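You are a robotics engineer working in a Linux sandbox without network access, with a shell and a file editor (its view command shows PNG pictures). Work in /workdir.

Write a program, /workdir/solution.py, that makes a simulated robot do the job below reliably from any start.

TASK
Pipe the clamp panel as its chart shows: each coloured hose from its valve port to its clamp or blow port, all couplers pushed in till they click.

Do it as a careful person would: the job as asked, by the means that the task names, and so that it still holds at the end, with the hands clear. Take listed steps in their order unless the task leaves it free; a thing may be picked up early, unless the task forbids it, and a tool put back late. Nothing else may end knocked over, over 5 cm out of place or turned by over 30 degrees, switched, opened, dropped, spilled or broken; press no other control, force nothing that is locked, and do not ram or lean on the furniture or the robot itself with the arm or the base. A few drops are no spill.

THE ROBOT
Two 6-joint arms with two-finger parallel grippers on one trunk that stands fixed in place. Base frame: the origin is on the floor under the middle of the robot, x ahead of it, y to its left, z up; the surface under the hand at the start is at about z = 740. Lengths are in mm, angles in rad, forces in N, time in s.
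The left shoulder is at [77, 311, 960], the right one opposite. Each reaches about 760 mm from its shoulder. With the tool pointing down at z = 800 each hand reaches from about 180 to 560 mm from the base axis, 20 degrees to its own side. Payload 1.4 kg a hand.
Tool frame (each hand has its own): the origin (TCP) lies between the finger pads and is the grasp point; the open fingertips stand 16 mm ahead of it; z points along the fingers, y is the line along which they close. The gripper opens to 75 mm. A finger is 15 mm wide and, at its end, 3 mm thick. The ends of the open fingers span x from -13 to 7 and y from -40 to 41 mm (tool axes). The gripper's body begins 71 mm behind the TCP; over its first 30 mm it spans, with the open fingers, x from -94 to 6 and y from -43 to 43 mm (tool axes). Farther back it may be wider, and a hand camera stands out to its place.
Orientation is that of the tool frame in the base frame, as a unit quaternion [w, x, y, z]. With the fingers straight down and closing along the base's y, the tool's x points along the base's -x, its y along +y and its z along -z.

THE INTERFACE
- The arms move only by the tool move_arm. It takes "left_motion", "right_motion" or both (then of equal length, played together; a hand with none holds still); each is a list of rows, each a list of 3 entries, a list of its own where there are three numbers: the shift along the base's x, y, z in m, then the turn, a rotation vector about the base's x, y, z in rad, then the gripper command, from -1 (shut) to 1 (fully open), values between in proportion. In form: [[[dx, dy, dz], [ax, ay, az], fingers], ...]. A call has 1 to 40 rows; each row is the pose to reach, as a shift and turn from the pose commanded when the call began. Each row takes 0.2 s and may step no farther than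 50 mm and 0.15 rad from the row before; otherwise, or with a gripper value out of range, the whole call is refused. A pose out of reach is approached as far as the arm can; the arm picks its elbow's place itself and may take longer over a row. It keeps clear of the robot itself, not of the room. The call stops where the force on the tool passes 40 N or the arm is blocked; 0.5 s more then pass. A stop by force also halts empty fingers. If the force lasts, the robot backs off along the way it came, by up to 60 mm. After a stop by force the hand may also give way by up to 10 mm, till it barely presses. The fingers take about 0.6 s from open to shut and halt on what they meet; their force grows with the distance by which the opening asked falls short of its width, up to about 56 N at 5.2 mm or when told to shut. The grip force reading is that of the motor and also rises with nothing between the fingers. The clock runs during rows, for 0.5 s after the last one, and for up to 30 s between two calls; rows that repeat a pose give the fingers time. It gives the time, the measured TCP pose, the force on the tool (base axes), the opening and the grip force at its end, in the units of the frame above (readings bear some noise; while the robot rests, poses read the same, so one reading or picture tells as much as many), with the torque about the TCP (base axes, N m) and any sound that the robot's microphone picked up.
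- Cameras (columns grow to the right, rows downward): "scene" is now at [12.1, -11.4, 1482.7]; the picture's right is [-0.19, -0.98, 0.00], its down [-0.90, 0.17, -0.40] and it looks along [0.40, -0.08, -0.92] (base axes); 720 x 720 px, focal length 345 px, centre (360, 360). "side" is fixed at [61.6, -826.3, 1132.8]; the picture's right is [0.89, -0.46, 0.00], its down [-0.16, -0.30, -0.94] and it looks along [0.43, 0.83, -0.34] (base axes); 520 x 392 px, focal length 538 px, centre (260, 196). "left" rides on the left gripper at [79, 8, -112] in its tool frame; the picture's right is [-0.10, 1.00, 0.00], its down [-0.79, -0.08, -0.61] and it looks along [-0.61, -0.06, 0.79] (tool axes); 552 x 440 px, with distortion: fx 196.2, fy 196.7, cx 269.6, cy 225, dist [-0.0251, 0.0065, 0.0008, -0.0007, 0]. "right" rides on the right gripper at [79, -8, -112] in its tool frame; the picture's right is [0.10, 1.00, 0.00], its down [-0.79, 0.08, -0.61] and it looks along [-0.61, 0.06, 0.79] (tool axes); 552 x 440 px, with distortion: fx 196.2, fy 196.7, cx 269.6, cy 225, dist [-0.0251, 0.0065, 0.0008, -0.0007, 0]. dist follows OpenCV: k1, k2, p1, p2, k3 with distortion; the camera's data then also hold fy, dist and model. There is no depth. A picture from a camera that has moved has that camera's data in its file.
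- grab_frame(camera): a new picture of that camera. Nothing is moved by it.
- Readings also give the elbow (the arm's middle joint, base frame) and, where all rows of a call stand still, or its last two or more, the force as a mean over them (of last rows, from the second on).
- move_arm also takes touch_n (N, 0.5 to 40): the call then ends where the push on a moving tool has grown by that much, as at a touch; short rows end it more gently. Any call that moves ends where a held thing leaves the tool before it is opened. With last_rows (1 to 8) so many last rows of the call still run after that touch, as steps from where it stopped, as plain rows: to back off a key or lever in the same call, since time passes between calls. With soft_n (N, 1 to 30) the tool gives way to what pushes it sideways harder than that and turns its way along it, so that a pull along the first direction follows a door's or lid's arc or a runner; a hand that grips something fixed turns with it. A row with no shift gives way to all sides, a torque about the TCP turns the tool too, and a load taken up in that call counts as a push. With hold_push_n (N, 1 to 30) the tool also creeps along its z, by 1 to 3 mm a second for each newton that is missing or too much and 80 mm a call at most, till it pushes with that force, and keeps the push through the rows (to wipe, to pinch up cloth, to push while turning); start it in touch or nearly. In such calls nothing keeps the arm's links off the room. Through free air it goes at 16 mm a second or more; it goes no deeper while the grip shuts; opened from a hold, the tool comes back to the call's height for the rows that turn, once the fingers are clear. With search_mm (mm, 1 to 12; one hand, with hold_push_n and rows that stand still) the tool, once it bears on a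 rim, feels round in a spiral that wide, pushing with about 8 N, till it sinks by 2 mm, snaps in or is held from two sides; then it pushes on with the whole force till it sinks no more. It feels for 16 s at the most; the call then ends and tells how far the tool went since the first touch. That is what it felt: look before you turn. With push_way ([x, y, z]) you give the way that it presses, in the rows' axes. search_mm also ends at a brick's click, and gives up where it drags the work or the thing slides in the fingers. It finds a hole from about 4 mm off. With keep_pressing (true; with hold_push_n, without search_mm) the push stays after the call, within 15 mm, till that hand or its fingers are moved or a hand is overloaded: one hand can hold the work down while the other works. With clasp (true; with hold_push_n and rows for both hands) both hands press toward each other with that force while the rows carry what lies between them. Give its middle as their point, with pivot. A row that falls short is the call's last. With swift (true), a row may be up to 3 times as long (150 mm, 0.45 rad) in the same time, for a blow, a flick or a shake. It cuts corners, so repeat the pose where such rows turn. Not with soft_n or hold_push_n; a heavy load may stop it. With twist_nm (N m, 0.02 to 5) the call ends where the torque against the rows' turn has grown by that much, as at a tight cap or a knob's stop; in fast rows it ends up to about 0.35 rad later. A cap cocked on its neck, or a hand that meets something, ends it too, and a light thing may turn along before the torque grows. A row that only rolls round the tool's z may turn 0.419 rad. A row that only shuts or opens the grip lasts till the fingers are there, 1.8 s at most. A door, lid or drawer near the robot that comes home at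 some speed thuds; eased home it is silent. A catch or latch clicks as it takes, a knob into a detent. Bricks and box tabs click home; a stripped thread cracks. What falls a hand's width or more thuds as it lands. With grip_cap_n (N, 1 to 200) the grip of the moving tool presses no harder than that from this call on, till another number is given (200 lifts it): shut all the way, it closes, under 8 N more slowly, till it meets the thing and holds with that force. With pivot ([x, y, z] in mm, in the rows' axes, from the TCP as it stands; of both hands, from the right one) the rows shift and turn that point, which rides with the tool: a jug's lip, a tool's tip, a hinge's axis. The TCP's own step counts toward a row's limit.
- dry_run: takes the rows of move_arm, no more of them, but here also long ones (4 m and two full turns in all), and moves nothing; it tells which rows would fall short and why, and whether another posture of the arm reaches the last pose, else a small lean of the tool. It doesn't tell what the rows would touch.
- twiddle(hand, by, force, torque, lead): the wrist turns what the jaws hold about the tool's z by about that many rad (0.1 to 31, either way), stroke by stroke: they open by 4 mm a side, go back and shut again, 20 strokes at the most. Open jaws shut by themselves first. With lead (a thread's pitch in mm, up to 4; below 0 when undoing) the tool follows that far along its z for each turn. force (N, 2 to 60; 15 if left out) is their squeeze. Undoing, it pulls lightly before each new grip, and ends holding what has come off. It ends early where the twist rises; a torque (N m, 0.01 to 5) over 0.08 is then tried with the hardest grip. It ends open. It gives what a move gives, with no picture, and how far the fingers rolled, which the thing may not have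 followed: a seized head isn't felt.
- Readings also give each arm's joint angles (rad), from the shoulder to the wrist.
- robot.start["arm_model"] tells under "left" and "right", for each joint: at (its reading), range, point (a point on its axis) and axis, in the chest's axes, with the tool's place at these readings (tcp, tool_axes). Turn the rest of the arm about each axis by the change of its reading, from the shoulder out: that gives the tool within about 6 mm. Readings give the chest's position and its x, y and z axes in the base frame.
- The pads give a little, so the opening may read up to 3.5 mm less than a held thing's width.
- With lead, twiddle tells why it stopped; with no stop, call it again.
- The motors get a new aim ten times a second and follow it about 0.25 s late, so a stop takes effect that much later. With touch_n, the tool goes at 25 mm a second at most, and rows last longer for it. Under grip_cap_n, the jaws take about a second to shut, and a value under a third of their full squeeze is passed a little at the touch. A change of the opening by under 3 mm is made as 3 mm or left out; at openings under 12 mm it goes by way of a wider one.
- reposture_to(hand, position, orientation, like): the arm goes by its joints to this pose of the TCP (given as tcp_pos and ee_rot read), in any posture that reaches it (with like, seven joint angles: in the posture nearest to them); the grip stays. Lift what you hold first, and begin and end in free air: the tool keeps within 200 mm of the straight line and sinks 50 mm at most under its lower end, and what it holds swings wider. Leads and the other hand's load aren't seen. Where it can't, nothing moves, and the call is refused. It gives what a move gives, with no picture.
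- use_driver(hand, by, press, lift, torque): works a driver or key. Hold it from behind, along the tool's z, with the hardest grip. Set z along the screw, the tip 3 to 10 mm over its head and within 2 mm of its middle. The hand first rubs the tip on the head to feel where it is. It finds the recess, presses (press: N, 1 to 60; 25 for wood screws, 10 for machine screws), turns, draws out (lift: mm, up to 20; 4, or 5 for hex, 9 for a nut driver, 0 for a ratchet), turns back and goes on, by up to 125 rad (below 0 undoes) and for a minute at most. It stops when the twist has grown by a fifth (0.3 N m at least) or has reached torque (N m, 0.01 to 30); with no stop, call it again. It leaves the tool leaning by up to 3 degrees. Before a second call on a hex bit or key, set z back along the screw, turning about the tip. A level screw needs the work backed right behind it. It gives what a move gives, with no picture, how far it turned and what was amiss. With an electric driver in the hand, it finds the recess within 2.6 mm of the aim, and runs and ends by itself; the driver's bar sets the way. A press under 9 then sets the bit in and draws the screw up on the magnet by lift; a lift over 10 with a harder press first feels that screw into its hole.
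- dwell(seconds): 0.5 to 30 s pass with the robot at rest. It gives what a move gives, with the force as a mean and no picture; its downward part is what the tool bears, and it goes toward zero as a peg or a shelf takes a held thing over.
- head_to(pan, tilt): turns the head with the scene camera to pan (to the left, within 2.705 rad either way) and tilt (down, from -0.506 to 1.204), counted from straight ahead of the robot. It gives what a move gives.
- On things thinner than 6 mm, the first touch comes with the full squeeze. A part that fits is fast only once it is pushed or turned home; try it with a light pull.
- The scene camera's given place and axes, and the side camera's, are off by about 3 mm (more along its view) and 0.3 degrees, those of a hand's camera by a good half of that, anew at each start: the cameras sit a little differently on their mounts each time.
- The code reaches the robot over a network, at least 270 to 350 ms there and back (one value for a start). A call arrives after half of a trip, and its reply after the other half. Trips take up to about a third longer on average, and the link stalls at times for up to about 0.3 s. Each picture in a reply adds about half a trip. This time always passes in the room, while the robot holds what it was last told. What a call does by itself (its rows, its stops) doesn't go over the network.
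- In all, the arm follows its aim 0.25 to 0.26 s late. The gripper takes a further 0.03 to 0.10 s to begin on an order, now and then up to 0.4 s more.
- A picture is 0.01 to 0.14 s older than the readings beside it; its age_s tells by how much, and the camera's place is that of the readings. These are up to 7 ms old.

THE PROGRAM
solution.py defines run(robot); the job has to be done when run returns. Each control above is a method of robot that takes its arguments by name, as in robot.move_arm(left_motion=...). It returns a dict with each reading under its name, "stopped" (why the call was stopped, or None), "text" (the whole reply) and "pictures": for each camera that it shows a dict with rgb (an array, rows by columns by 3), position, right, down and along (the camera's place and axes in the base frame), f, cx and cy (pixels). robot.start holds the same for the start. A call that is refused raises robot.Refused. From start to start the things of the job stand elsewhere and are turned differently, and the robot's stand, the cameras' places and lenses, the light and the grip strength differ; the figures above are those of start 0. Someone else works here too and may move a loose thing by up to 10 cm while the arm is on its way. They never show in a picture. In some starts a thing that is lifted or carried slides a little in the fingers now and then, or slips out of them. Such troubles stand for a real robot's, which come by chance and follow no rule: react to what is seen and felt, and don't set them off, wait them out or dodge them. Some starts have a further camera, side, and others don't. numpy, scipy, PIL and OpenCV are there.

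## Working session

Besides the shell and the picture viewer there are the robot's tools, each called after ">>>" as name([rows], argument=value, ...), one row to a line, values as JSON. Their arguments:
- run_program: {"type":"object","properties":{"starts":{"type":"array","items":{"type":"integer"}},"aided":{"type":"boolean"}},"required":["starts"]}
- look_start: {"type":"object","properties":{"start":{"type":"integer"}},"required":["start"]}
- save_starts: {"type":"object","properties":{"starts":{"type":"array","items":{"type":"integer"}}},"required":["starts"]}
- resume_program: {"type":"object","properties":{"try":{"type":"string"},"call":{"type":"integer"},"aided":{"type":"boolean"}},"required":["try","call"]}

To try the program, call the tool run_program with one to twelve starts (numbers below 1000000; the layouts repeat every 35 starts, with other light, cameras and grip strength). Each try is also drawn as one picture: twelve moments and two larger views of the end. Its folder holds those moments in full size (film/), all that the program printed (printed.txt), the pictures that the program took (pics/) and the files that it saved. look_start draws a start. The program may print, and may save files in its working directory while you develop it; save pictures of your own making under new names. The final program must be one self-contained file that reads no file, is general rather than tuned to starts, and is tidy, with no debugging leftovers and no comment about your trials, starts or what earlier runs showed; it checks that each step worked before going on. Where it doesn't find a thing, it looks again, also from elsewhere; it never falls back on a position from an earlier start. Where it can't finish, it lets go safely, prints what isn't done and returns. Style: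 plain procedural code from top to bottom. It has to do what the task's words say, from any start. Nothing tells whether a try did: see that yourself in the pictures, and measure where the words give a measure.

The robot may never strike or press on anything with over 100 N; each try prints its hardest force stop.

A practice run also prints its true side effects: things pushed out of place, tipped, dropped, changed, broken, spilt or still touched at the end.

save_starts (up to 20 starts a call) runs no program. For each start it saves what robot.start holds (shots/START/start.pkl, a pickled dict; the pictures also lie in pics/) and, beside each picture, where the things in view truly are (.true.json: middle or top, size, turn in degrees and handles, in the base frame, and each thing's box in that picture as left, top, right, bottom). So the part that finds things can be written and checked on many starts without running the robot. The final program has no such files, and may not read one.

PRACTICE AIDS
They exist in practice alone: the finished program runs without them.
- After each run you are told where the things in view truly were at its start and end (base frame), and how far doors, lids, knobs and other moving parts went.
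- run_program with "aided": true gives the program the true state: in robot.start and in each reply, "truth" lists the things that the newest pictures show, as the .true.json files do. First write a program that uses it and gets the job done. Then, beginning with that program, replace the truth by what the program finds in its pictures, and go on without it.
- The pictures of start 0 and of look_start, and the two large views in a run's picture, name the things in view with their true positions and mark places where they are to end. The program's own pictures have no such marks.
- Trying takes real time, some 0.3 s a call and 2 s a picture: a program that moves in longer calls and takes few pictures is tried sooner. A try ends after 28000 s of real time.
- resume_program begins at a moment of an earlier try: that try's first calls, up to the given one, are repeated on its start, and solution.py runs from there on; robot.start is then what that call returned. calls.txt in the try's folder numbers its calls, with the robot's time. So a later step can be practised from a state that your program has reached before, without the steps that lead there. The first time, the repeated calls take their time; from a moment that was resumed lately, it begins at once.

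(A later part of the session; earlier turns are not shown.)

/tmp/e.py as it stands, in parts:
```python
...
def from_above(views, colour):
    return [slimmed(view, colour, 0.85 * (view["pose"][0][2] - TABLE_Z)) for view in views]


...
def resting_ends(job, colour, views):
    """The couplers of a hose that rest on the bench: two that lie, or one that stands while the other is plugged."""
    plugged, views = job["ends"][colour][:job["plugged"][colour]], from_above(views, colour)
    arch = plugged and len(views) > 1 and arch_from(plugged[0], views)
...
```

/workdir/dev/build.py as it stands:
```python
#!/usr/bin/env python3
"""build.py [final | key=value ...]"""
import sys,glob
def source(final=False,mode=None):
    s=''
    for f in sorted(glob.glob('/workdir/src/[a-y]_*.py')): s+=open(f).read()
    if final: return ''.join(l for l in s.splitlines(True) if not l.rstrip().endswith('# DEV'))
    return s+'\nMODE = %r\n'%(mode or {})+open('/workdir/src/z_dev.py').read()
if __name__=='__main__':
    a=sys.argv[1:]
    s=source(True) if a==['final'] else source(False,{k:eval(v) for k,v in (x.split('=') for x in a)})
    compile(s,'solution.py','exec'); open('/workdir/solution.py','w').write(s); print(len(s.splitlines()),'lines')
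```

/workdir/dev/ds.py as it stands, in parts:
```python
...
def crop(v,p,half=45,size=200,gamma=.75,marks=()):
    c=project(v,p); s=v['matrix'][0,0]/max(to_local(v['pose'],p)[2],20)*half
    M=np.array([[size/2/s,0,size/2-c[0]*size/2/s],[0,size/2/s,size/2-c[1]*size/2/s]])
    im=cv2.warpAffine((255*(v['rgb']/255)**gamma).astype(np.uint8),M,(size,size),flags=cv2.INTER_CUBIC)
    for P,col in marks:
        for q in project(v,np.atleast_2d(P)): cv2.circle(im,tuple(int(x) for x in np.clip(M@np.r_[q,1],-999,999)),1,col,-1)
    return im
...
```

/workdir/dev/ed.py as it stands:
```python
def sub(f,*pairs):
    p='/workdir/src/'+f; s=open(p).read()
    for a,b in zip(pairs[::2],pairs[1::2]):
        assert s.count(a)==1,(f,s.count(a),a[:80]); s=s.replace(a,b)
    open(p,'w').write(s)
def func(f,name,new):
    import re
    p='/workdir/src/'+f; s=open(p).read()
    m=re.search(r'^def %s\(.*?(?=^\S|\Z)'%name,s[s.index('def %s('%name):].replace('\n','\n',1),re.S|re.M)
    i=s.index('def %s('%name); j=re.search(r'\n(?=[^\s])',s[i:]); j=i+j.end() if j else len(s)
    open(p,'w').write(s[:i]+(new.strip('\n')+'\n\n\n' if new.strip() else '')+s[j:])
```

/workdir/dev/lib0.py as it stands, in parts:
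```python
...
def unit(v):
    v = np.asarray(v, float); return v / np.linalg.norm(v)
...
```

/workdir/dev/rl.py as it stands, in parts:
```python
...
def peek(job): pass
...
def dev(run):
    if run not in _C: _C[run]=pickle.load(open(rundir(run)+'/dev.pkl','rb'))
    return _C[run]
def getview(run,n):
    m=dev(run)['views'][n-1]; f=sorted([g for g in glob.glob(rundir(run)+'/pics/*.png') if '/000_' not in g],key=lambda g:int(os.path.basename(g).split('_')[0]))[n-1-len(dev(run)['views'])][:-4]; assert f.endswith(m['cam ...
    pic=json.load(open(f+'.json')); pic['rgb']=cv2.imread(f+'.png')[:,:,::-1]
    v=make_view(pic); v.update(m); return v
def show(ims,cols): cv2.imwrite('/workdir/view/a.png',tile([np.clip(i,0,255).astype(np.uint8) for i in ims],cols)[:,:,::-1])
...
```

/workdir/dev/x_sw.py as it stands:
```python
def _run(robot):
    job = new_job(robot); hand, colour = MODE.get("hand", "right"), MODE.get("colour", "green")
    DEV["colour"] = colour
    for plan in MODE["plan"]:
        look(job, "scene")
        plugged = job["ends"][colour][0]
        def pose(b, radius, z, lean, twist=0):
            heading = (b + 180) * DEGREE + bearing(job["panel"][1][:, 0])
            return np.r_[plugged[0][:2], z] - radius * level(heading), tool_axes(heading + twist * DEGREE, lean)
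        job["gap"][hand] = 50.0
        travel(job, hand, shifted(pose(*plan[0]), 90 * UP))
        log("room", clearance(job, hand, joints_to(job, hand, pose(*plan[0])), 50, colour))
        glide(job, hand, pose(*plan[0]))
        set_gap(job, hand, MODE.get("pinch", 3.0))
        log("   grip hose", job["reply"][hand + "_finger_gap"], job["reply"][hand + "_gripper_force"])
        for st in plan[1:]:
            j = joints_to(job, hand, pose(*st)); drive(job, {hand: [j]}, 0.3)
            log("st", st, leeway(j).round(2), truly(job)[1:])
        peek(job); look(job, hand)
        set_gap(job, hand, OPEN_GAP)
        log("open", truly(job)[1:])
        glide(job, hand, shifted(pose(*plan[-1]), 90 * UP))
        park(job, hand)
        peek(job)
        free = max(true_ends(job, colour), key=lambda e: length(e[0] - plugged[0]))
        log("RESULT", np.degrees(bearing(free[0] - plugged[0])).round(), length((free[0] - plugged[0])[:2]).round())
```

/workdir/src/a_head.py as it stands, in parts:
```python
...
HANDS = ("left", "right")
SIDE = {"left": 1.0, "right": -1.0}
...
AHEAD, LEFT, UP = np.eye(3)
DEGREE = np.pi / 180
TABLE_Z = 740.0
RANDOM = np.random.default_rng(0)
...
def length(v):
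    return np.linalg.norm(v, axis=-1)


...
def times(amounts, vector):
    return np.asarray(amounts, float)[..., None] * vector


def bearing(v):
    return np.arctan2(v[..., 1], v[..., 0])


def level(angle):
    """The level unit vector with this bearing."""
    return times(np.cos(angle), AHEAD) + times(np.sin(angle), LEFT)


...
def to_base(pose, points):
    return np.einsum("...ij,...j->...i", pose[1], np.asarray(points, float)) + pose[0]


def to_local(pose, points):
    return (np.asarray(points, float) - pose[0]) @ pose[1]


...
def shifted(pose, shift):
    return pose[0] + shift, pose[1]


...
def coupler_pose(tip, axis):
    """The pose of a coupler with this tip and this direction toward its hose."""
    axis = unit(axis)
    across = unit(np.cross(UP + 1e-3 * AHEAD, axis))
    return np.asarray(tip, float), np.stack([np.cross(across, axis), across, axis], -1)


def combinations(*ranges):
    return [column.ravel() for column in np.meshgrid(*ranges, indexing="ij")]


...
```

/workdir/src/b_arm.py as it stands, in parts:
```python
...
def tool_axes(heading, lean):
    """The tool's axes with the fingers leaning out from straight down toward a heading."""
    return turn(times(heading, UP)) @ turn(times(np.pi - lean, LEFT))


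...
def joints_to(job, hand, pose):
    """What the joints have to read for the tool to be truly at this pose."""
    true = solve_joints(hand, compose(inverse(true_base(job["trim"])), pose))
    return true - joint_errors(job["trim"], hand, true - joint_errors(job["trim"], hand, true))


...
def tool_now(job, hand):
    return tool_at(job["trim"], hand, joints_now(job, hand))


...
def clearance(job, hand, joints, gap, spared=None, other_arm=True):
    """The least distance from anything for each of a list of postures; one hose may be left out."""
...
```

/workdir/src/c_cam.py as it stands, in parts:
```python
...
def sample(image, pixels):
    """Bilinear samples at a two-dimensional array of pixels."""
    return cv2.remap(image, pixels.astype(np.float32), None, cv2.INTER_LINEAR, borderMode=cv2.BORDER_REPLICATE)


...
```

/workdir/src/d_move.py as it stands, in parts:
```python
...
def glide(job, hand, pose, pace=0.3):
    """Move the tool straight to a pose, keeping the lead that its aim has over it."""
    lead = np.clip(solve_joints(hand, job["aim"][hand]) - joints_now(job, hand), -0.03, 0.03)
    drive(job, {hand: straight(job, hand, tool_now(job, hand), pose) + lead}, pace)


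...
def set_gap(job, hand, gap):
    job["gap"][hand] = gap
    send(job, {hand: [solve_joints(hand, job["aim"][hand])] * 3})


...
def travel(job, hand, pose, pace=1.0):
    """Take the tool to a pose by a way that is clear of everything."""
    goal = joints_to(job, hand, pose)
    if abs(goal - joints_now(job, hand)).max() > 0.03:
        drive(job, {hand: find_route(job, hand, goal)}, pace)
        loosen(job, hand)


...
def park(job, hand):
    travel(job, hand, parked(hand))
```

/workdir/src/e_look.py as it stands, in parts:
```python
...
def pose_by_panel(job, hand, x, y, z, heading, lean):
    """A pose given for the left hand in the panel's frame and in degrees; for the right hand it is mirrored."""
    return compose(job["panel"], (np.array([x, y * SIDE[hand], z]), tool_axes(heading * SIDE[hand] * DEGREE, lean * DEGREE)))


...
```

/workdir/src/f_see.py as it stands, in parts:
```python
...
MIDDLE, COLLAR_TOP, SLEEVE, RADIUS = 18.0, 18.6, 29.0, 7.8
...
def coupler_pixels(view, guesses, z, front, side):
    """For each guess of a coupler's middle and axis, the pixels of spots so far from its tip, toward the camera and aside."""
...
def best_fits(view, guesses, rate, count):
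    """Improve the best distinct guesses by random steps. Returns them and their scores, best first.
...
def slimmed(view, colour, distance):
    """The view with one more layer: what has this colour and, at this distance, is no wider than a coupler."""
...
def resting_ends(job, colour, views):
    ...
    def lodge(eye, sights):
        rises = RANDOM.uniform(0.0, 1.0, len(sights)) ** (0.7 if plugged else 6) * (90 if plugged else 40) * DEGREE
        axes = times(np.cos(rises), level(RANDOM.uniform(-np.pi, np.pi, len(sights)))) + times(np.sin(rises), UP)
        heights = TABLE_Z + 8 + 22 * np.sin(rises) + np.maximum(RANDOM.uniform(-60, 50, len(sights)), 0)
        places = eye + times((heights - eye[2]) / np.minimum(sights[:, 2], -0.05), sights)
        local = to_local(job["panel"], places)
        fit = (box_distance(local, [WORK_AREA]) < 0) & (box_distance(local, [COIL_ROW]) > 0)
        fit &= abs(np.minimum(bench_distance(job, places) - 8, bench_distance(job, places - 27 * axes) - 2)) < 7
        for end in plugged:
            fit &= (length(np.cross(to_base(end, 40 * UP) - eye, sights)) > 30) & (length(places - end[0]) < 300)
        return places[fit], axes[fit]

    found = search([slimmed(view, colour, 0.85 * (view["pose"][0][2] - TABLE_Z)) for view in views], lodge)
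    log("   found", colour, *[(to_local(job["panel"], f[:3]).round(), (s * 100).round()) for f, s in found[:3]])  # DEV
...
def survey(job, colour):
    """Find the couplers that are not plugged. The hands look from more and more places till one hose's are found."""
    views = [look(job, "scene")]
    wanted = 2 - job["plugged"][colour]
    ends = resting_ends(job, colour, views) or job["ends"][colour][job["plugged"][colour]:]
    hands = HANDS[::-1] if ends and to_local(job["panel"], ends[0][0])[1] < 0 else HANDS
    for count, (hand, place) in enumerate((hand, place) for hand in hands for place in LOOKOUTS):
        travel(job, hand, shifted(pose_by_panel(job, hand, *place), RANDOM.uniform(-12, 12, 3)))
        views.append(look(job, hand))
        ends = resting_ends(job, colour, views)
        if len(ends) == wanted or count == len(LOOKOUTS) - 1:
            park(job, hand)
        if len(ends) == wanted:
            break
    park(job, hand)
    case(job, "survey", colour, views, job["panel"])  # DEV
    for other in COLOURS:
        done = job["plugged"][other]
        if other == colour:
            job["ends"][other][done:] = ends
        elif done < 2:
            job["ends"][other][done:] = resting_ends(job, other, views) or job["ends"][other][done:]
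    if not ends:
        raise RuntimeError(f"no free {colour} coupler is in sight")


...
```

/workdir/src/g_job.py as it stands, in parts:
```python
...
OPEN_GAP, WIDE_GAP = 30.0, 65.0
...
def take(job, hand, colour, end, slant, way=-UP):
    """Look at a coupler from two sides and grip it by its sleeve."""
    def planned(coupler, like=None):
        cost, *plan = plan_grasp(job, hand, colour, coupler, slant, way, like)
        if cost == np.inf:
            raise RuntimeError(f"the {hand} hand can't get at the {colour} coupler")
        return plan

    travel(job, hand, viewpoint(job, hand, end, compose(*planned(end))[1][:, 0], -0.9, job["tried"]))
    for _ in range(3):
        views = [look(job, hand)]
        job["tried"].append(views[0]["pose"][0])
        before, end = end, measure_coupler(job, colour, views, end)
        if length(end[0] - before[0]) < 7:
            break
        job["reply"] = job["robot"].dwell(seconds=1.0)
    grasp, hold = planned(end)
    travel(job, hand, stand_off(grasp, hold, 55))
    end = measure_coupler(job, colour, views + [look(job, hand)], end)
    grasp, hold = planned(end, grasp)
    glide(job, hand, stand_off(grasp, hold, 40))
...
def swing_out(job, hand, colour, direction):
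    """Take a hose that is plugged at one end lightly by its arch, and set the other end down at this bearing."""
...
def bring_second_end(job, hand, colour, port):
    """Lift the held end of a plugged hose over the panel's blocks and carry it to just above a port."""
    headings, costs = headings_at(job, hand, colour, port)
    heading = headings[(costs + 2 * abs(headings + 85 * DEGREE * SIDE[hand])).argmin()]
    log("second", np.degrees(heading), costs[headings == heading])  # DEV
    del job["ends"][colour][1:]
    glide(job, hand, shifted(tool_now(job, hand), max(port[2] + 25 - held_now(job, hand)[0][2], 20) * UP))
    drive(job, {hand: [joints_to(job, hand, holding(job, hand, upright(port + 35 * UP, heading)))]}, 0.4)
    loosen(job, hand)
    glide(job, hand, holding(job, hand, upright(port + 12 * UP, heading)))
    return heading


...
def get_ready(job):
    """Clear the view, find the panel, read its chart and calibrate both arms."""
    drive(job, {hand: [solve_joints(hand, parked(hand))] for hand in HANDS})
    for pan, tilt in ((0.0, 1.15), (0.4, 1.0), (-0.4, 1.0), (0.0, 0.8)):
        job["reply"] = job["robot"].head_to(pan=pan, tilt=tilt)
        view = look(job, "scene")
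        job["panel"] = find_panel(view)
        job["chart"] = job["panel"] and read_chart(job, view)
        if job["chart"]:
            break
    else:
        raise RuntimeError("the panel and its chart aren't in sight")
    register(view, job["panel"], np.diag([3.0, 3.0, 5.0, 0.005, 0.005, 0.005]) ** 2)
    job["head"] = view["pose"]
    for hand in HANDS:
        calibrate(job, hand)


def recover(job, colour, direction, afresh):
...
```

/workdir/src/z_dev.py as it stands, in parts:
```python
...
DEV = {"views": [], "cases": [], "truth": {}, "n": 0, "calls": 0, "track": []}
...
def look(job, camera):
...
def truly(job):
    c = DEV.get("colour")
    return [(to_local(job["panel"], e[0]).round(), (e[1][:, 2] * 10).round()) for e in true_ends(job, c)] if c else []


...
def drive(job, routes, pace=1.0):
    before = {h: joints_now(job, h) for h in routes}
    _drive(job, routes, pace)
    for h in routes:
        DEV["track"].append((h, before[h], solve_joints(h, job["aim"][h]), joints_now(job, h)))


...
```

>>> resume_program(try="040_start41", call=266, aided=true)

```text
start 41: the program ran to its end; ended at 1898 s after 483 calls; force stops 4, the hardest at 64 N; side effects: none; picture: runs/048_start41/film.png
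truly, at the start (base frame, mm): red air hose middle [354.0, -354.0, 745.0]; red coupler middle [494.0, -362.0, 748.0], turned -95.0 degrees; red coupler middle [215.0, -337.0, 748.0], turned -95.0 degrees; blue air hose middle [373.0, 140.0, 745.0]; blue coupler middle [513.0, 133.0, 748.0], turned -91.0 degrees; blue coupler middle [233.0, 138.0, 748.0], turned -91.0 degrees; yellow air hose middle [361.0, -274.0, 745.0]; yellow coupler middle [501.0, -277.0, 748.0], turned -93.0 degrees; yellow coupler middle [222.0, -262.0, 748.0], turned -93.0 degrees; green air hose middle [451.0, 246.0, 748.0]; green coupler middle [583.0, 199.0, 748.0], turned -105.0 degrees; green coupler middle [320.0, 297.0, 748.0], turned -116.0 degrees; black air hose middle [407.0, 230.0, 745.0]; black coupler middle [538.0, 280.0, 748.0], turned -65.0 degrees; black coupler middle [276.0, 180.0, 748.0], turned -72.0 degrees; black knurled nut middle [370.0, -505.0, 748.0], turned -90.0 degrees
truly, at the end (base frame, mm): red air hose middle [347.0, 33.0, 861.0]; red coupler middle [420.0, 30.0, 795.0], turned -106.0 degrees; red coupler middle [280.0, 52.0, 795.0], turned -149.0 degrees; blue air hose middle [345.0, -19.0, 835.0]; blue coupler middle [420.0, -15.0, 795.0], turned -133.0 degrees; blue coupler middle [280.0, -2.0, 794.0], turned 140.0 degrees; yellow air hose middle [355.0, -50.0, 841.0]; yellow coupler middle [280.0, -60.0, 794.0], turned 6.0 degrees; yellow coupler middle [420.0, -60.0, 795.0], turned 23.0 degrees; green air hose middle [350.0, -131.0, 852.0]; green coupler middle [420.0, -105.0, 794.0], turned -91.0 degrees; green coupler middle [280.0, -118.0, 794.0], turned -75.0 degrees; black air hose middle [348.0, -151.0, 859.0]; black coupler middle [420.0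, -150.0, 796.0], turned -81.0 degrees; black coupler middle [280.0, -172.0, 795.0], turned -39.0 degrees; black knurled nut middle [290.0, -505.0, 748.0], turned -90.0 degrees
black hose: no free black coupler is in sight
black hose: stopped in row 12 (right hand): the held thing left the tool; the commanded pose is now the measured one
black hose: stopped in row 35 (right hand): the force on the tool passed its limit at 41 N (the readings are from after the stop); the commanded pose is now the measured one
black hose: stopped in row 26 (right hand): the force on the tool passed its limit at 40 N (the readings are from after the stop); the commanded pose is now the measured one
black hose: stopped in row 13 (right hand): the force on the tool passed its limit at 45 N (the readings are from after the stop); the commanded pose is now the measured one
plugged {'red': 2, 'blue': 2, 'yellow': 2, 'green': 2, 'black': 2} clock 1898.0
```

```bash
cd /workdir/dev; ./lq 48 160
```

```text
c425 grip hose 5.7 10.2 [343.2 -1.7 824.4]
c426 ! None stopped in row 35 right hand: the force on the tool passed its limit at 41 N the readings are from after the stop; the commanded pose is now the measured one
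c426 TROUBLE stopped in row 35 right hand: the force on the tool passed its limit at 41 N the readings are from after the stop; the commanded pose is now the measured one
c427 ! None stopped in row 4 right hand: the force on the tool passed its limit at 64 N the readings are from after the stop; the commanded pose is now the measured one
c428 ! None stopped in row 5 right hand: the held thing left the tool; the commanded pose is now the measured one
c429 STEP black 1 [70 -90 36] [0 -0 10] [-62 -171 0] [-1 4 9]
c430 found black [38 31 59] [60] [-66 -166 17] [56] [72 10 69] [55]
c432 found black [93 112 40] [1 68] [71 14 62] [53 13] [-66 -167 15] [56 0]
c433 found red [-135 -275 8] [114 0]
c433 swing_out right black
c436 grip hose 12.9 45.6 [432.8 -11.6 840. ]
c437 ! None stopped in row 26 right hand: the force on the tool passed its limit at 40 N the readings are from after the stop; the commanded pose is now the measured one
c437 TROUBLE stopped in row 26 right hand: the force on the tool passed its limit at 40 N the readings are from after the stop; the commanded pose is now the measured one
c438 ! None stopped in row 4 right hand: the held thing left the tool; the commanded pose is now the measured one
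c439 STEP black 1 [70 -90 36] [0 -0 10] [-62 -171 0] [-1 4 9]
c440 found black [-64 -168 12] [55] [1 -136 11] [49] [-72 141 56] [44]
c442 found black [98 114 26] [24 53] [-83 -139 38] [57 0] [-69 -164 27] [55 0]
c444 found black [-63 154 7] [28 34 33] [95 122 32] [14 50 13] [54 113 16] [3 37 36]
c446 found black [-71 -166 20] [37 0 0 68] [-63 154 8] [28 34 33 0] [-50 50 13] [0 34 0 52]
c447 found red [-136 -275 9] [115 0 0 72]
c447 swing_out right black
c450 grip hose 4.9 0.5 [348.6 -170.1 864.4]
c454 STEP black 1 [70 -90 36] [0 -0 10] [-85 -166 -0] [1 3 10]
c455 found black [56 32 26] [60] [79 -59 68] [59] [-91 -159 16] [57]
c457 found black [-63 154 8] [26 39] [62 31 16] [60 0] [-91 -159 16] [58 0]
c459 found black [-86 126 5] [4 52 31] [61 31 17] [60 0 0] [-94 -156 25] [57 0 0]
c461 found black [-62 155 5] [26 27 31 42] [-50 52 12] [0 37 0 55] [-88 -51 20] [2 0 0 82]
c462 found red [-135 -275 9] [114 0 0 65]
c462 swing_out right black
c465 grip hose 4.6 0.4 [361.8 -105.6 856.9]
c470 STEP black 1 [70 -90 36] [0 0 10] [-94 -157 0] [2 3 9]
c471 found black [-105 -148 29] [64] [108 144 13] [45] [42 26 16] [44]
c473 found black [-96 -154 9] [57 32] [22 19 9] [24 45] [80 -11 63] [63 0]
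c475 found black [-94 -153 9] [51 38 21] [-93 -99 20] [4 42 33] [23 19 10] [24 46 0]
c477 found black [-92 -156 11] [38 30 19 45] [-51 -118 21] [0 30 0 55] [-52 -49 15] [6 31 0 47]
c480 found black [-94 -154 8] [54 34 20 41 0] [-95 -95 16] [8 35 40 3 0] [-51 -119 26] [0 29 0 56 0] dt
c482 found black [-92 -155 12] [38 32 19 42 0 0] [-62 156 16] [21 0 0 21 32 31] [-51 -48 14] [4 29 0 49 
c484 found black [-91 -158 12] [26 20 18 30 0 0 42] [-62 154 6] [30 0 0 0 26 36 34] [-52 -48 14] [6 31 
c485 found red [145 -302 8] [88 128 108 100 0 0 33] [-135 -278 7] [111 128 114 0 0 0 9]
c485 swing_out right black
c488 grip hose 5.7 5.2 [352.9 -105.2 858.4]
c492 ! None stopped in row 13 right hand: the force on the tool passed its limit at 45 N the readings are from after the stop; the commanded pose is now the measured one
c492 TROUBLE stopped in row 13 right hand: the force on the tool passed its limit at 45 N the readings are from after the stop; the commanded pose is now the measured one
c493 STEP black 1 [69 -90 35] [0 -0 10] [-104 -165 0] [3 3 9]
c494 found black [-105 -157 18] [63] [41 32 54] [59] [80 54 63] [51]
c496 found black [-101 -158 8] [57 53] [79 -11 66] [60 0] [89 -115 60] [0 59]
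c497 found red [-135 -277 6] [113 122] [144 -301 8] [89 127]
c497 swing_out right black
c500 grip hose 4.2 0.6 [342.9 -183.1 847.7]
c504 STEP black 1 [70 -90 35] [0 -0 10] [-105 -170 1] [4 3 9]
c505 found black [-103 -165 14] [76] [61 31 18] [60] [108 145 15] [44]
c507 found black [-101 -165 10] [73 57] [-72 -158 38] [0 63] [39 27 21] [45 1]
c508 found red [-135 -277 7] [110 124] [144 -300 8] [90 125]
c508 swing_out right black
c511 grip hose 5.7 6.6 [341.7 -183.3 848.5]
c515 STEP black 1 [70 -89 36] [-0 -0 10] [-106 -165 1] [3 2 9]
c516 found black [-108 -157 20] [84]
c518 found black [-104 -162 8] [80 58] [99 -121 39] [0 60] [-11 -134 21] [54 0]
c519 found red [-135 -277 6] [115 115] [144 -301 8] [90 125]
c519 swing_out right black
c522 grip hose 5.7 9.6 [340.5 -189.1 846.6]
c526 STEP black 1 [70 -89 36] [-0 -0 10] [-102 -173 1] [3 2 9]
c527 found black [-101 -165 16] [90] [80 -13 62] [60] [35 24 16] [44]
c529 found black [-98 -167 10] [89 57] [91 -114 44] [1 63] [-71 -159 37] [1 60]
c530 found red [-135 -277 7] [111 122] [144 -301 8] [90 125]
c530 swing_out right black
c533 grip hose 4.9 49.8 [338.4 -192.5 847.1]
c537 STEP black 1 [70 -89 36] [-0 -0 10] [-99 -179 1] [3 3 9]
c538 found black [-101 -172 18] [88] [64 31 12] [60] [-80 -141 21] [54]
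c540 found black [-95 -174 8] [84 55] [-79 -142 19] [54 6] [-65 -175 17] [49 0]
c541 found red [-135 -277 7] [112 124] [144 -301 7] [89 127]
c541 swing_out right black
c544 grip hose 4.9 50.6 [339.7 -193.5 845.7]
c548 STEP black 1 [70 -89 36] [-0 -0 10] [-95 -186 1] [3 3 9]
c549 found black [-92 -181 12] [90] [58 31 22] [59]
c551 found black [-91 -181 11] [90 52] [-186 -32 15] [0 50] [73 -9 69] [48 0]
c552 found red [-135 -277 7] [114 124] [144 -301 8] [89 126]
c552 swing_out right black
c555 grip hose 5.7 10.0 [342.1 -194.9 849.2]
c559 STEP black 1 [70 -89 36] [-0 -0 10] [-94 -188 1] [3 3 9]
c560 found black [-95 -180 17] [92] [75 -11 71] [57]
c562 found black [-91 -183 9] [89 55] [-56 -158 46] [3 55]
c563 found red [-135 -277 6] [113 125] [144 -301 8] [90 128]
c563 swing_out right black
c566 grip hose 5.7 7.5 [341.2 -196.8 846. ]
c570 STEP black 1 [70 -89 36] [-0 -0 10] [-91 -193 1] [3 3 9]
c571 found black [-91 -184 19] [90]
c573 found black [-88 -189 11] [88 51] [95 -120 35] [3 68] [78 -11 67] [57 0]
c574 found red [-135 -277 6] [114 118] [144 -301 9] [89 125]
c574 swing_out right black
c577 grip hose 5.7 6.1 [345.6 -197.7 848. ]
c581 STEP black 1 [70 -90 36] [0 -0 10] [-87 -196 1] [3 3 9]
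c582 found black [-91 -186 21] [90]
c584 found black [-84 -190 11] [87 67] [93 -129 33] [30 43] [42 33 52] [61 0]
c585 found red [-134 -277 6] [116 124] [144 -301 8] [90 129]
c585 swing_out right black
c588 grip hose 5.7 6.5 [345.4 -201.4 849.4]
c592 STEP black 1 [70 -90 36] [0 -0 10] [-83 -201 1] [2 3 9]
c593 found black [-87 -191 22] [86] [60 31 20] [59] [-80 -141 22] [43]
c595 found black [-82 -196 10] [83 65] [83 -12 61] [62 0] [-71 142 35] [53 0]
c596 found red [-135 -277 6] [114 123] [144 -301 8] [89 126]
c596 swing_out right black
c599 grip hose 5.3 10.9 [345.3 -201.6 848.1]
c603 STEP black 1 [70 -90 36] [0 -0 10] [-81 -204 1] [2 3 9]
c604 found black [-79 -198 9] [89]
c606 found black [-79 -198 9] [80 76] [91 -131 48] [14 56]
c607 found red [-135 -277 6] [111 121] [144 -301 8] [90 126]
c609 case free [85] [27] moved [2.6 -0.4 3.9][0 0] ERR [-4.1 -0.2 4. ][2 1]
c611 case free [85 86] [27 30] moved [-1.1 -0.1 2.1][2 1] ERR [-3. -0. 1.8][0 0]
c615 grip 14.8 55.8 [-0.1 0.3 33.3] [18.9 0. 28.2] [0.3 0.9 -0.4]
c615 second 90.0 [0]
c618 plug right black
c621 case held [87 88] [35 19] 1 1 moved [-2.3 0.3 2.6][0 1] ERR [1.2 0.5 0.4][1 -2]
c626 case held [89 90] [32 15] 1 1 moved [-0.1 -0.2 0.4][0 0] ERR [1.4 0.5 -0.4][1 -2]
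c633 push 14 reached 9.6 [-0.2 -3.2] true [0 0 -12] 2 F [-1.8 0.8 10.6]
c639 STEP red 0 [164 -304 8] [-10 1 0] [-155 -275 8] [10 -1 0]
c640 found red [-138 -274 13] [115]
c642 found red [-135 -276 6] [115 119] [144 -302 8] [89 127]
c645 case free [93] [44] moved [0.1 0.1 -0.2][1 1] ERR [-0.3 -0.8 -1.7][-1 1]
c647 case free [93 94] [44 44] moved [1.6 -1.2 -0.8][-2 2] ERR [-1.8 0.4 -0.8][2 -1]
c651 grip 14.4 55.7 [0.4 0.8 31.9] [19.5 0. 27.8] [-0. 0. -1]
c652 hold_up right red
c658 hanging red [129 9 -94] [66 132 106]
c658 case hang [95 96 97] 0 moved [124.4 7.4 38.2][-13 -1] ERR [-0.4 0.3 -0.3][1 -2]
c658 hand_over right red
c660 case free [98] [59] moved [-0.9 0.6 -1.3][1 -2] ERR [0.6 -0.2 1.1][0 0]
c662 case free [98 99] [58 58] moved [0.4 0.2 0.1][-1 -1] ERR [0.2 -0.3 1. ][1 1]
c666 grip 14.8 55.8 [-0.2 -0.2 32.1] [23.4 0. 21.6] [0.5 -0.9 0. ]
c666 az0 -81.96477630330413
c667 station [58] [-0. 3. 0] [0. -2. -2]
c668 station [58] [-1. 4. -3] [0. -1. -1]
c669 station [58] [-1. 5. -3] [1. -1. -1]
c670 station [58] [-2. 5. -5] [3. 2. 0]
c671 station [58] [-2. 4. -4] [2. -1. 0]
c673 hold_up left red
c679 hanging red [30 -113 -75] [64 131 138]
c679 case hang [100 101 102] 0 moved [26.9 -112.8 56.1][4 -14] ERR [0.8 0.6 0.7][-2 2]
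c680 first [-114. 170.9 114.9] 0.0 1.09 1.0 0.2
c684 plug left red
c687 case held [103 104] [49 11] 1 1 moved [-0.9 -0.4 -0.6][1 0] ERR [-1.1 0.8 -0.4][0 0]
c692 case held [105 106] [48 14] 1 1 moved [0.3 -0.3 0.2][2 -1] ERR [0.4 0.7 -0. ][-2 0]
c697 push 14 reached 12.2 [-1.5 1.7] true [0 0 -13] 2 F [1.7 0.5 15.1]
c703 STEP red 1 [70 90 35] [0 0 10] [-70 166 0] [-0 -1 10]
c704 found red [-80 162 30] [93]
c706 found red [-73 162 11] [82 79] [-51 43 7] [0 76] [-67 108 44] [0 73]
c707 swing_out left red
c710 grip hose 5.3 9.2 [342.4 68.5 857.5]
c714 STEP red 1 [70 89 35] [0 0 10] [-68 208 -0] [1 -2 10]
c715 found red [-72 203 15] [88]
c717 found red [-68 203 15] [86 92]
c720 case free [111] [42] moved [0.2 -0.5 0.5][-1 -1] ERR [0.2 1.5 1.9][1 -4]
c722 case free [111 112] [42 56] moved [0.1 1.7 1.3][2 -4] ERR [0.1 -0.1 0.6][-1 0]
c726 grip 14.4 56.3 [0.6 -0.4 32. ] [18.9 0. 28.2] [0.2 -0.9 -0.3]
c726 second -90.0 [0.1]
c729 plug left red
c732 case held [113 114] [48 20] 1 1 moved [1.8 0.3 0.9][1 0] ERR [0.3 0.3 -0.4][-1 -1]
c735 case held [115 116] [47 20] 1 1 moved [-0.2 -0.3 0.1][1 0] ERR [1. 0.5 0.1][-3 -1]
c741 push 14 reached 9.1 [-3.1 3.9] true [0 1 -10] 3 F [-0.8 1.4 19.1]
c742 push 18 reached 13.4 [-7.4 5.9] true [0 1 -12] 3 F [0.1 0.2 20.8]
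c743 push 22 reached 14.7 [-8.3 7.1] true [0 1 -13] 3 F [1.0 -2.6 23.6]
```

```bash
cd /workdir/dev; sed -i "s#p='/workdir/src/'+f;#p='/workdir/src/'+f.removesuffix('.py')+'.py';#" ed.py; PYTHONPATH=. python3 /tmp/e.py && echo applied; ./lq 48 3000 | awk '{n=substr($1,2)+0; if(n<426) print}' | cut -c1-150; cat > t_arch.py <<'E'
from rl import *
run=sys.argv[1]; D=dev(run); job=dict(D['state'])
def log(*a): print(*a,end=' | ')
last=None
for c in D['cases']:
    col=c['colour']
    if c['kind']=='survey' and c['plugged'][col]==1:
        vs=[getview(run,n) for n in c['views'][:2]]
        T=vs[0]['truth']; h=[t['centre'] for t in T if t['name']==col+' air hose'][0]
        if last is not None and length(np.subtract(h,last))<4: continue
        last=h
        job['ends']=c['ends']; job['plugged']=c['plugged']
        cs=[t['centre'] for t in T if t['name']==col+' coupler']; e=min(cs,key=lambda p:p[2])
        print('\n',col,c['views'][:2],vs[1]['camera'],'true',h,to_local(job['panel'],e).round(),end=' ')
        t=time.time(); resting_ends(job,col,vs)
E
python3 t_arch.py 48 | sed 's/array//g; s/, dtype=float32//g; s/[(),]//g; s/\.\([] ]\)/\1/g; s/  */ /g'
```

```text
applied
c267 STEP green 1 [70 -45 34] [0 -0 10] [-42 -159 0] [-2 4 9]
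c268 found green [-61 -141 47] [85]
c270 found green [-50 -150 23] [76 71]
c271 found red [-135 -277 7] [111 121] [145 -301 8] [90 125]
c271 found black [-77 237 21] [100 0] [179 335 20] [97 0] [-189 -4 11] [0 61]
c273 case free [3] [42] moved [-0.9 -1.9 -7. ][1 2] ERR [2. -1.4 -0.2][-6 4]
c275 case free [4] [42] moved [-0. -0. -0.3][0 0] ERR [2. -1.4 0.1][-6 4]
c277 case free [4 5] [42 28] moved [2. -1.5 0.3][-5 3] ERR [-0.1 0.1 -0.2][-1 1]
c281 grip 14.1 56.0 [0.3 1.1 32.8] [15.7 0. 31.4] [-0.6 0.7 -0.5]
c281 second 90.0 [0.1]
c284 plug right green
c287 case held [6 7] [29 26] 1 1 moved [1.4 0.3 1.6][3 -1] ERR [-2.7 -0.2 -0.3][8 1]
c292 case held [8 9] [36 25] 1 1 moved [0.3 0.5 -0. ][3 1] ERR [-1.9 -0.5 0.3][5 1]
c296 push 14 reached 7.9 [-1.2 -1.7] true [0 1 -9] 5 F [-0.3 -0.5 19.2]
c297 push 18 reached 10.3 [-4. -3.3] true [0 1 -10] 4 F [-1.4 0.4 21.7]
c298 push 22 reached 10.5 [-6.4 -4.1] true [0 1 -10] 4 F [-2.1 -0.6 29.2]
c299 push 26 reached 14.0 [-6.1 -7.3] true [0 0 -14] 1 F [0.3 1.7 22.5]
c305 STEP black 0 [206 348 8] [-9 -4 0] [-93 234 8] [10 3 0]
c306 found black [-74 239 11] [99] [188 340 10] [97] [108 -142 17] [45]
c308 found black [189 341 10] [90 124] [-73 240 8] [92 88] [-182 382 17] [0 76]
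c309 found red [-136 -276 7] [116 0]
c311 case free [12] [38] moved [0.3 1.3 -2.2][0 0] ERR [-0.5 -1. -0.5][0 -2]
c313 case free [12 13] [38 45] moved [0.6 -0.7 0. ][1 -2] ERR [-0.8 -0.2 -0.5][-1 0]
c317 grip 14.4 55.6 [-0.5 -0.6 32.6] [19.5 0. 27.8] [-0. -0. -1]
c318 hold_up left black
c324 hanging black [125 5 -93] [73 93 86]
c324 case hang [14 15 16] 0 moved [121.4 4.8 38.8][-11 -1] ERR [-2.7 0.2 -0.4][1 0]
c324 hand_over left black
c326 case free [17] [36] moved [-1.6 0.3 -2.1][2 1] ERR [-1.2 -0.1 1.7][-1 0]
c328 case free [17 18] [36 37] moved [-1.7 2.2 1.2][1 -2] ERR [0.8 -2.2 0.6][-2 2]
c332 grip 14.4 56.0 [-0.3 0.4 31.9] [23.4 0. 21.6] [0.4 0.9 -0. ]
c332 az0 83.21760156500471
c333 station [58] [-0. 1. -2] [0. 0. -0]
c334 station [58] [-1. -0. -1] [0. -1. -2]
c335 station [58] [1. -1. 0] [-1. -1. -3]
c336 station [58] [4. -4. 1] [-2. -1. -4]
c337 station [58] [2. -0. 2] [-2. -1. -3]
c339 hold_up right black
c345 hanging black [22 106 -74] [54 95 77] [63 0 20] [14 0 121]
c345 case hang [19 20 21] 0 moved [22.1 108.9 57.2][7 17] ERR [0.1 -0.5 2.1][-5 0]
c346 first [94. 172.9 -115.1] 0.0 1.0850000000000002 1.0 0.3
c350 plug right black
c353 case held [22 23] [38 23] 1 1 moved [1.5 -0.1 0.3][-1 1] ERR [0.8 1. 0.1][-1 -3]
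c356 case held [24 25] [39 21] 1 1 moved [0.1 0.1 -0.3][-1 0] ERR [0.7 0.2 0.6][-1 -2]
c360 push 14 reached 12.0 [0.2 -3.5] true [0 0 -12] 2 F [-0.3 1.0 15.4]
c366 STEP black 1 [70 -90 36] [0 -0 10] [-63 -171 0] [-1 4 9]
c367 found black [77 -12 66] [60] [-65 -167 17] [55] [104 -138 23] [44]
c369 found black [-63 -169 16] [52 46] [92 -129 42] [17 46] [80 10 59] [57 0]
c371 found black [-63 -169 16] [51 45 38] [95 -120 34] [0 61 22]
c373 found black [-63 -169 14] [51 45 35 33] [-53 -47 12] [3 28 0 57] [94 -125 40] [2 58 24 0]
c376 found black [-62 -169 18] [49 42 39 35 0] [93 -126 44] [4 55 22 16 0] [-52 -47 16] [5 31 0 56 0] dt
c378 found black [-64 -168 14] [52 45 37 30 0 0] [93 -124 41] [12 57 21 18 0 0] [-63 153 5] [28 0 0 8.
c380 found black [-62 -170 14] [51 43 35 34 0 0 0] [-52 -48 13] [5 28 0 55 0 0 19] [-50 51 15] [0 0 
c381 found red [-135 -277 8] [110 124 105 0 0 0 70] [145 -301 7] [91 122 112 0 0 0 0]
c381 TROUBLE no free black coupler is in sight
c381 STEP black 1 [70 -90 36] [0 -0 10] [-63 -171 0] [-1 4 9]
c382 found black [76 -63 64] [58] [-64 -168 15] [56] [115 -140 11] [44]
c384 found black [-69 156 9] [29 31] [79 -12 63] [59 0] [-72 -161 36] [56 0]
c386 found black [-63 154 7] [27 35 32] [-90 52 17] [10 32 30] [-105 -23 15] [0 6 62]
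c388 found black [-63 155 7] [21 33 27 38] [-67 -171 10] [33 0 0 50] [-78 -40 39] [0 0 0 74]
c389 found red [-136 -274 11] [113 0 0 61]
c389 swing_out right black
c392 grip hose 5.3 7.0 [362.5 -92.7 867.9]
c393 ! None stopped in row 12 right hand: the held thing left the tool; the commanded pose is now the measured one
c393 TROUBLE stopped in row 12 right hand: the held thing left the tool; the commanded pose is now the measured one
c394 STEP black 1 [70 -90 36] [0 -0 10] [-62 -171 0] [-1 4 9]
c395 found black [85 10 61] [66] [84 54 59] [60] [79 -11 65] [60]
c397 found black [-64 153 10] [27 34] [-66 -167 17] [56 0] [78 12 60] [50 0]
c399 found black [-86 129 10] [3 45 44] [-48 112 20] [5 25 41] [80 10 65] [66 1 0]
c400 found red [-135 -278 3] [116 0 0]
c400 swing_out right black
c403 grip hose 4.9 0.1 [398.3 -73.8 899.2]
c409 STEP black 1 [70 -90 36] [0 -0 10] [-62 -171 0] [-1 4 9]
c410 found black [-65 -167 16] [55] [-2 -134 18] [43] [-110 -0 19] [42]
c412 found black [-62 -169 15] [49 45] [93 -133 38] [30 38] [84 -60 60] [58 2]
c414 found black [-63 -169 16] [50 42 38] [96 -122 38] [0 64 32]
c416 found black [-61 -172 24] [28 54 49 29] [96 -125 42] [0 64 33 0]
c419 found black [-61 -171 21] [30 53 47 30 0]
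c421 found black [-62 -170 15] [52 42 31 33 0 0] [-80 116 26] [0 0 0 1 24 70]
c422 found red [144 -301 8] [88 118 108 90 0 0] [-135 -277 6] [107 120 110 0 0 0]
c422 swing_out right black
c425 grip hose 5.7 10.2 [343.2 -1.7 824.4]

 green [1 2] right true [352.0 -139.0 834.0] [ -51 -147 18] arch [ 350.2 -148.5 815.8] [-152 -146 -16] [81 0] 45.0 [45]
 found green [ -49 -151 17] [76 65]

 black [26 27] right true [347.0 -170.0 836.0] [ -70 -161 19] arch [444.7 -69.1 789.9] [ 77 80 -17] [44 41] 65.0 [59]
 found black [111 145 10] [39 17] [78 85 60] [49 0] [81 10 63] [41 0]

 black [56 57] right true [342.0 -168.0 835.0] [ -96 -148 19] arch [405.5 -71.5 856.9] [104 85 -36] [35 89] 75.0 [69]
 found black [23 19 9] [24 46] [62 31 15] [60 2] [78 55 67] [51 0]

 black [63 64] right true [344.0 -171.0 829.0] [-103 -156 18] arch [445.2 -71.7 787.9] [ 76 76 -39] [31 89] 74.0 [71]
 found black [59 31 19] [57 2] [83 54 58] [50 0] [ 71 136 19] [ 2 46]

 black [67 68] right true [342.0 -176.0 830.0] [-104 -158 19] arch [445.3 -68.8 793.3] [ 77 89 -10] [25 64] 64.0 [60]
 found black [54 32 29] [59 0] [112 145 8] [35 13] [ 77 107 63] [45 0]

 black [69 70] right true [343.0 -180.0 831.0] [-101 -165 19] arch [407.1 -70.8 855.1] [102 84 -35] [31 84] 72.0 [65]
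 found black [46 32 44] [59 0] [ 75 156 10] [ 3 43] [102 144 24] [42 0]

 black [73 74] right true [345.0 -184.0 831.0] [ -94 -177 19] arch [404.3 -71.1 855.2] [104 81 -35] [31 82] 71.0 [66]
 found black [61 31 18] [60 3] [ 72 124 24] [ 3 43] [39 27 19] [45 0]

 black [79 80] right true [347.0 -188.0 831.0] [ -87 -187 19] arch [447.4 -72.4 784.4] [ 75 79 -37] [31 95] 76.0 [69]
 found black [81 95 57] [55 0] [70 14 74] [58 2] [115 146 2] [36 21]

 red [107 108] left true [345.0 62.0 840.0] [-77 167 20] arch [344.5 58 848.4] [159 159 -14] [90 21] 70.0 [48]
 found red [-73 162 14] [84 76] [-67 111 47] [ 0 73]

 red [109 110] left true [350.0 78.0 836.0] [-72 206 19] arch [353.9 72.1 842 ] [148 141 -26] [87 30] 74.0 [65]
 found red [-69 203 14] [86 91]
```

```bash
cd /workdir/dev; cat > t_v.py <<'E'
from rl import *
from ds import crop
ims=[]
for n in (26,27,29):
    v=getview('48',n); s=from_above([v],'black')[0]
    P=np.array([350,-170,810.])
    ims.append(crop(v,P,150,450,0.6))
    ims.append(crop(dict(v,rgb=np.dstack([s['slim']*255]*2+[(1-s['parts'][...,3])*120])),P,150,450,1))
show(ims[::2]+ims[1::2],3)
E
python3 t_v.py
```

```text
(no output)
```

View /workdir/view/a.png

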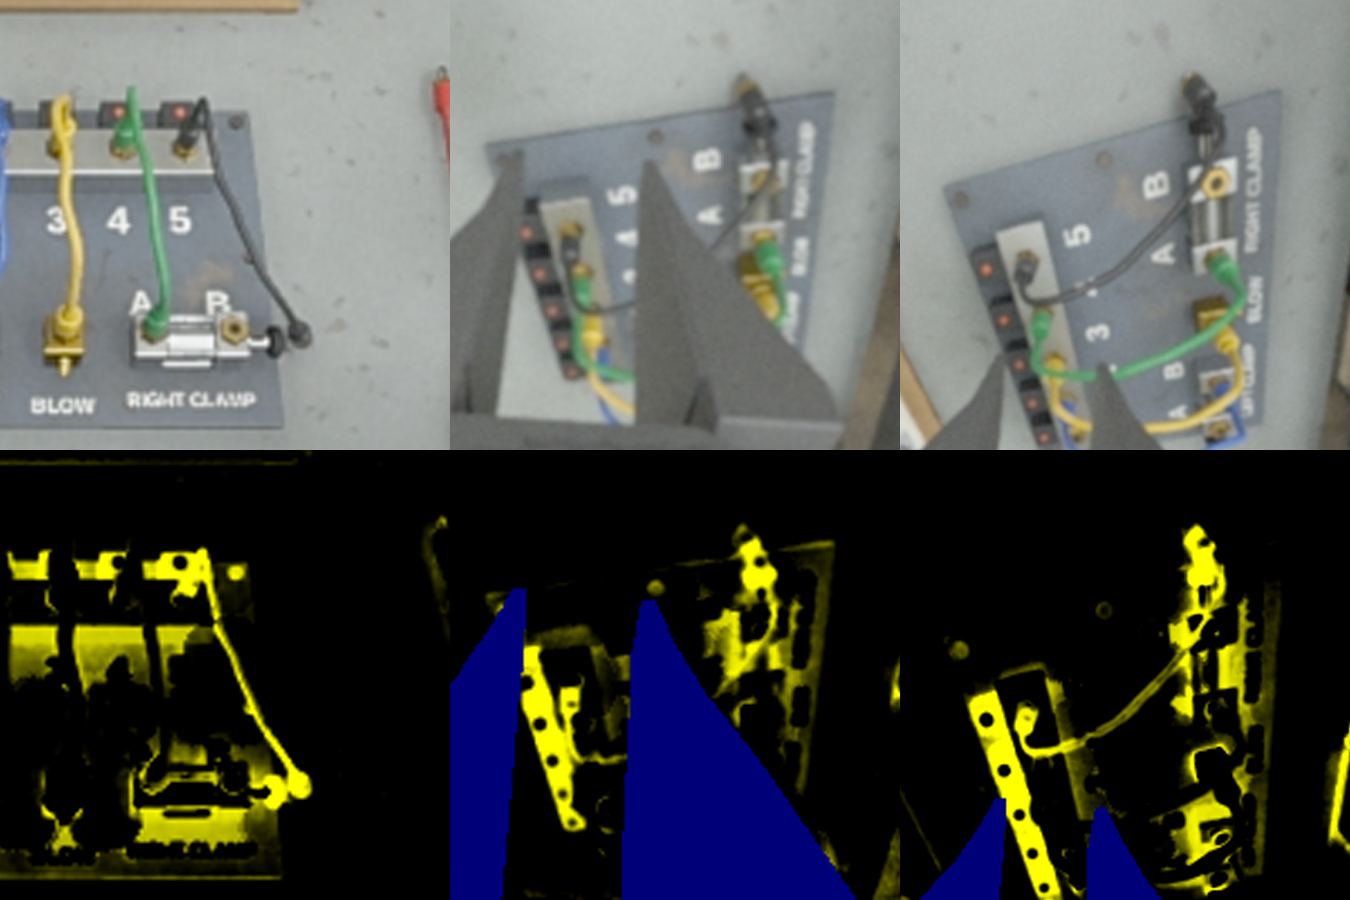

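```bash
cd /workdir/dev; cat > /tmp/e.py <<'E'
from ed import *
func('f_see','arch_from','''def arch_from(plugged, side, views):
    """The middle of a hose that arches from a plugged coupler to one side and the way that it runs on there, or None."""
    outs = side * RANDOM.uniform(10, 205, 20000) * DEGREE
    guesses = np.c_[plugged[0] + ARCH_RADIUS * level(outs) + times(RANDOM.uniform(25, 105, len(outs)), UP),
                    unit(level(RANDOM.normal(outs, 0.25)) + times(RANDOM.uniform(-0.8, 0.1, len(outs)), UP))]
    runs, sides = combinations(MIDDLE + np.linspace(-32, 32, 9), (-7, -1.5, 1.5, 7))

    def ridge(view, trials):
        left, inner, other, right = sample(view["slim"], coupler_pixels(view, trials, runs, 0, sides)).reshape(-1, 9, 4).T
        return np.sqrt(np.maximum((inner + other) / 2 - np.maximum(left, right), 0)).mean(0)

    def rate(trials, _):
        out = (trials[:, :3] - plugged[0]) * (1, 1, 0)
        return (np.mean([ridge(view, trials) for view in views], 0) - 0.002 * (length(out) - ARCH_RADIUS) ** 2
                - 0.2 * length(trials[:, 3:] - unit(unit(out) - 0.35 * UP)) ** 2 - 5e-5 * (trials[:, 2] - plugged[0][2] - 60) ** 2)

    fits, scores = best_fits(views[0], guesses, rate, 10)
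    log("   arch", fits[0, :3], np.degrees([bearing(fits[0, :3] - plugged[0]), bearing(fits[0, 3:]), np.arcsin(fits[0, 5])]).round(), [int(100 * ridge(view, fits[:1])[0]) for view in views], (100 * scores[0]).round(), (100 * scores[length(fits[:, :3] - fits[0, :3]) > 15][:1]).round())  # DEV
    return (fits[0, :3], fits[0, 3:]) if sum(ridge(view, fits[:1])[0] > 0.35 for view in views) > 1 else None
''')
func('f_see','from_above','''def from_above(views, colour):
    return [slimmed(view, colour, 0.85 * (view["pose"][0][2] - TABLE_Z)) for view in views]
''')
func('f_see','find_arch','''def find_arch(job, hand, colour):
    """Find the middle of a hose that is plugged at one end, and note where its other end should stand."""
    park(job, hand)
    views = [look(job, "scene")]
    for place in ((20, 90, 215, -70, 5), (30, 150, 215, -60, 10), (60, 40, 225, -10, 0)):
        travel(job, hand, pose_by_panel(job, hand, *place))
        views.append(look(job, hand))
        arch = arch_from(job["ends"][colour][0], SIDE[hand], from_above(views, colour))
        log("   true", [t["centre"] for t in DEV.get("now") or [] if t["name"] == colour + " air hose"])  # DEV
        if arch:
            job["ends"][colour][1:] = [coupler_pose(np.r_[(arch[0] + 95 * arch[1])[:2], TABLE_Z], UP)]
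            return arch
    raise RuntimeError(f"the {colour} hose isn't in sight at its port")
''')
sub('f_see','''    arch = plugged and len(views) > 1 and arch_from(plugged[0], views)
''','','''        for end in plugged:
            fit &= (length(np.cross(to_base(end, 40 * UP) - eye, sights)) > 30) & (length(places - end[0]) < 300)
        if arch:
            fit &= length((places - arch[0] - 100 * arch[1])[:, :2]) < 75
''','''        for end in job["ends"][colour][1:] if plugged else ():
            fit &= length((places - end[0])[:, :2]) < 70
''')
sub('g_job','''    del job["ends"][colour][1:]
    grasp = (middle''','''    grasp = (middle''')
sub('g_job','''    look(job, hand)
    glide(job, hand, grasp)
    set_gap(job, hand, 3.0)''','''    look(job, hand)
    del job["ends"][colour][1:]
    glide(job, hand, grasp)
    set_gap(job, hand, 3.0)''')
func('g_job','swing_out','''def swing_out(job, hand, colour):
    """Unless a plugged hose arches out to a hand's side, take it lightly by its middle and lead it there.

    It is first led too far and drawn down, or it would spring back.
    """
    port = job["ends"][colour][0][0]

    def posture(angle, radius, height, lean):
        out = job["panel"][1] @ level(angle * SIDE[hand] * DEGREE)
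        return joints_to(job, hand, (port + radius * out + height * UP, tool_axes(bearing(-out), lean)))

    for most in (135, 138, 145, 360):
        middle, way = find_arch(job, hand, colour)
        start = (SIDE[hand] * bearing((middle - port) @ job["panel"][1]) / DEGREE + 90) % 360 - 90
        if start < most:
            return
        grasp = (middle - 2 * UP, tool_axes(bearing(-way), 0.0))
        if clearance(job, hand, joints_to(job, hand, grasp), OPEN_GAP, colour)[0] < -3:
            raise RuntimeError(f"the {hand} hand can't get at the {colour} hose")
        travel(job, hand, shifted(grasp, 70 * UP))
        look(job, hand)
        del job["ends"][colour][1:]
        glide(job, hand, grasp)
        set_gap(job, hand, 3.0)
        log("   grip hose", job["reply"][hand + "_finger_gap"], job["reply"][hand + "_gripper_force"], *truly(job))  # DEV
        if job["reply"][hand + "_gripper_force"] > 0.5:
            lifted = max(grasp[0][2] - port[2], 52) + 18
            stations = [(angle, ARCH_RADIUS, lifted, -0.25) for angle in np.linspace(start, 85, 4)]
            stations += [(85, 103, 38, -0.25), (100, 88, 52, -0.1), (116, ARCH_RADIUS, 52, 0.0)]
            drive(job, {hand: [posture(*station) for station in stations]}, 0.3)
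        peek(job)  # DEV
        set_gap(job, hand, OPEN_GAP)
        glide(job, hand, shifted(tool_now(job, hand), 70 * UP))
''')
sub('g_job','''            for _ in range(3):
                if not swing_out(job, hand, colour):
                    break
''','''            swing_out(job, hand, colour)
''')
sub('f_see','''    views = [look(job, "scene")]
    wanted = 2''','''    for hand in HANDS:
        park(job, hand)
    views = [look(job, "scene")]
    wanted = 2''')
E
PYTHONPATH=. python3 /tmp/e.py && cat > t_arch.py <<'E'
from rl import *
run=sys.argv[1]; D=dev(run); job=dict(D['state'])
def log(*a): print(*a,end=' | ')
for c in D['cases']:
    col=c['colour']
    if c['kind']=='survey' and c['plugged'][col]==1 and len(c['views'])>3:
        vs=[getview(run,n) for n in c['views']]
        r=[v for v in vs if v['camera']=='right']
        if len(r)<3: continue
        T=vs[0]['truth']; h=[t['centre'] for t in T if t['name']==col+' air hose'][0]
        job['ends']=c['ends']; job['plugged']=c['plugged']
        cs=[t['centre'] for t in T if t['name']==col+' coupler']; e=min(cs,key=lambda p:p[2])
        print('\n',col,'true',h,to_local(job['panel'],e).round(),end=' ')
        arch=arch_from(job['ends'][col][0],-1,from_above([vs[0],r[2]],col))
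        job["ends"][col][1:] = [coupler_pose(np.r_[(arch[0] + 95 * arch[1])[:2], TABLE_Z], UP)]
        resting_ends(job,col,[vs[0],r[0]])
E
python3 t_arch.py 48 | sed 's/array//g; s/, dtype=float32//g; s/[(),]//g; s/\.\([] ]\)/\1/g; s/  */ /g'
```

```text
 black true [347.0 -170.0 836.0] [ -70 -161 19] arch [ 342.2 -167 845.3] [-171 -157 -23] [73 58] 64.0 [39]
 found black [ -63 -170 14] [52 46]

 black true [347.0 -170.0 836.0] [ -70 -161 19] arch [ 339.6 -168 845.6] [-170 -156 -20] [73 51] 60.0 [40]
 found black [ -62 -169 13] [52 44]

 black true [342.0 -168.0 835.0] [ -96 -148 19] arch [ 339.7 -165.8 843.1] [-172 -160 -16] [69 54] 60.0 [36]
 found black [ -94 -153 8] [52 38] [ -61 -143 23] [ 1 58] [-96 -82 7] [19 39]
```

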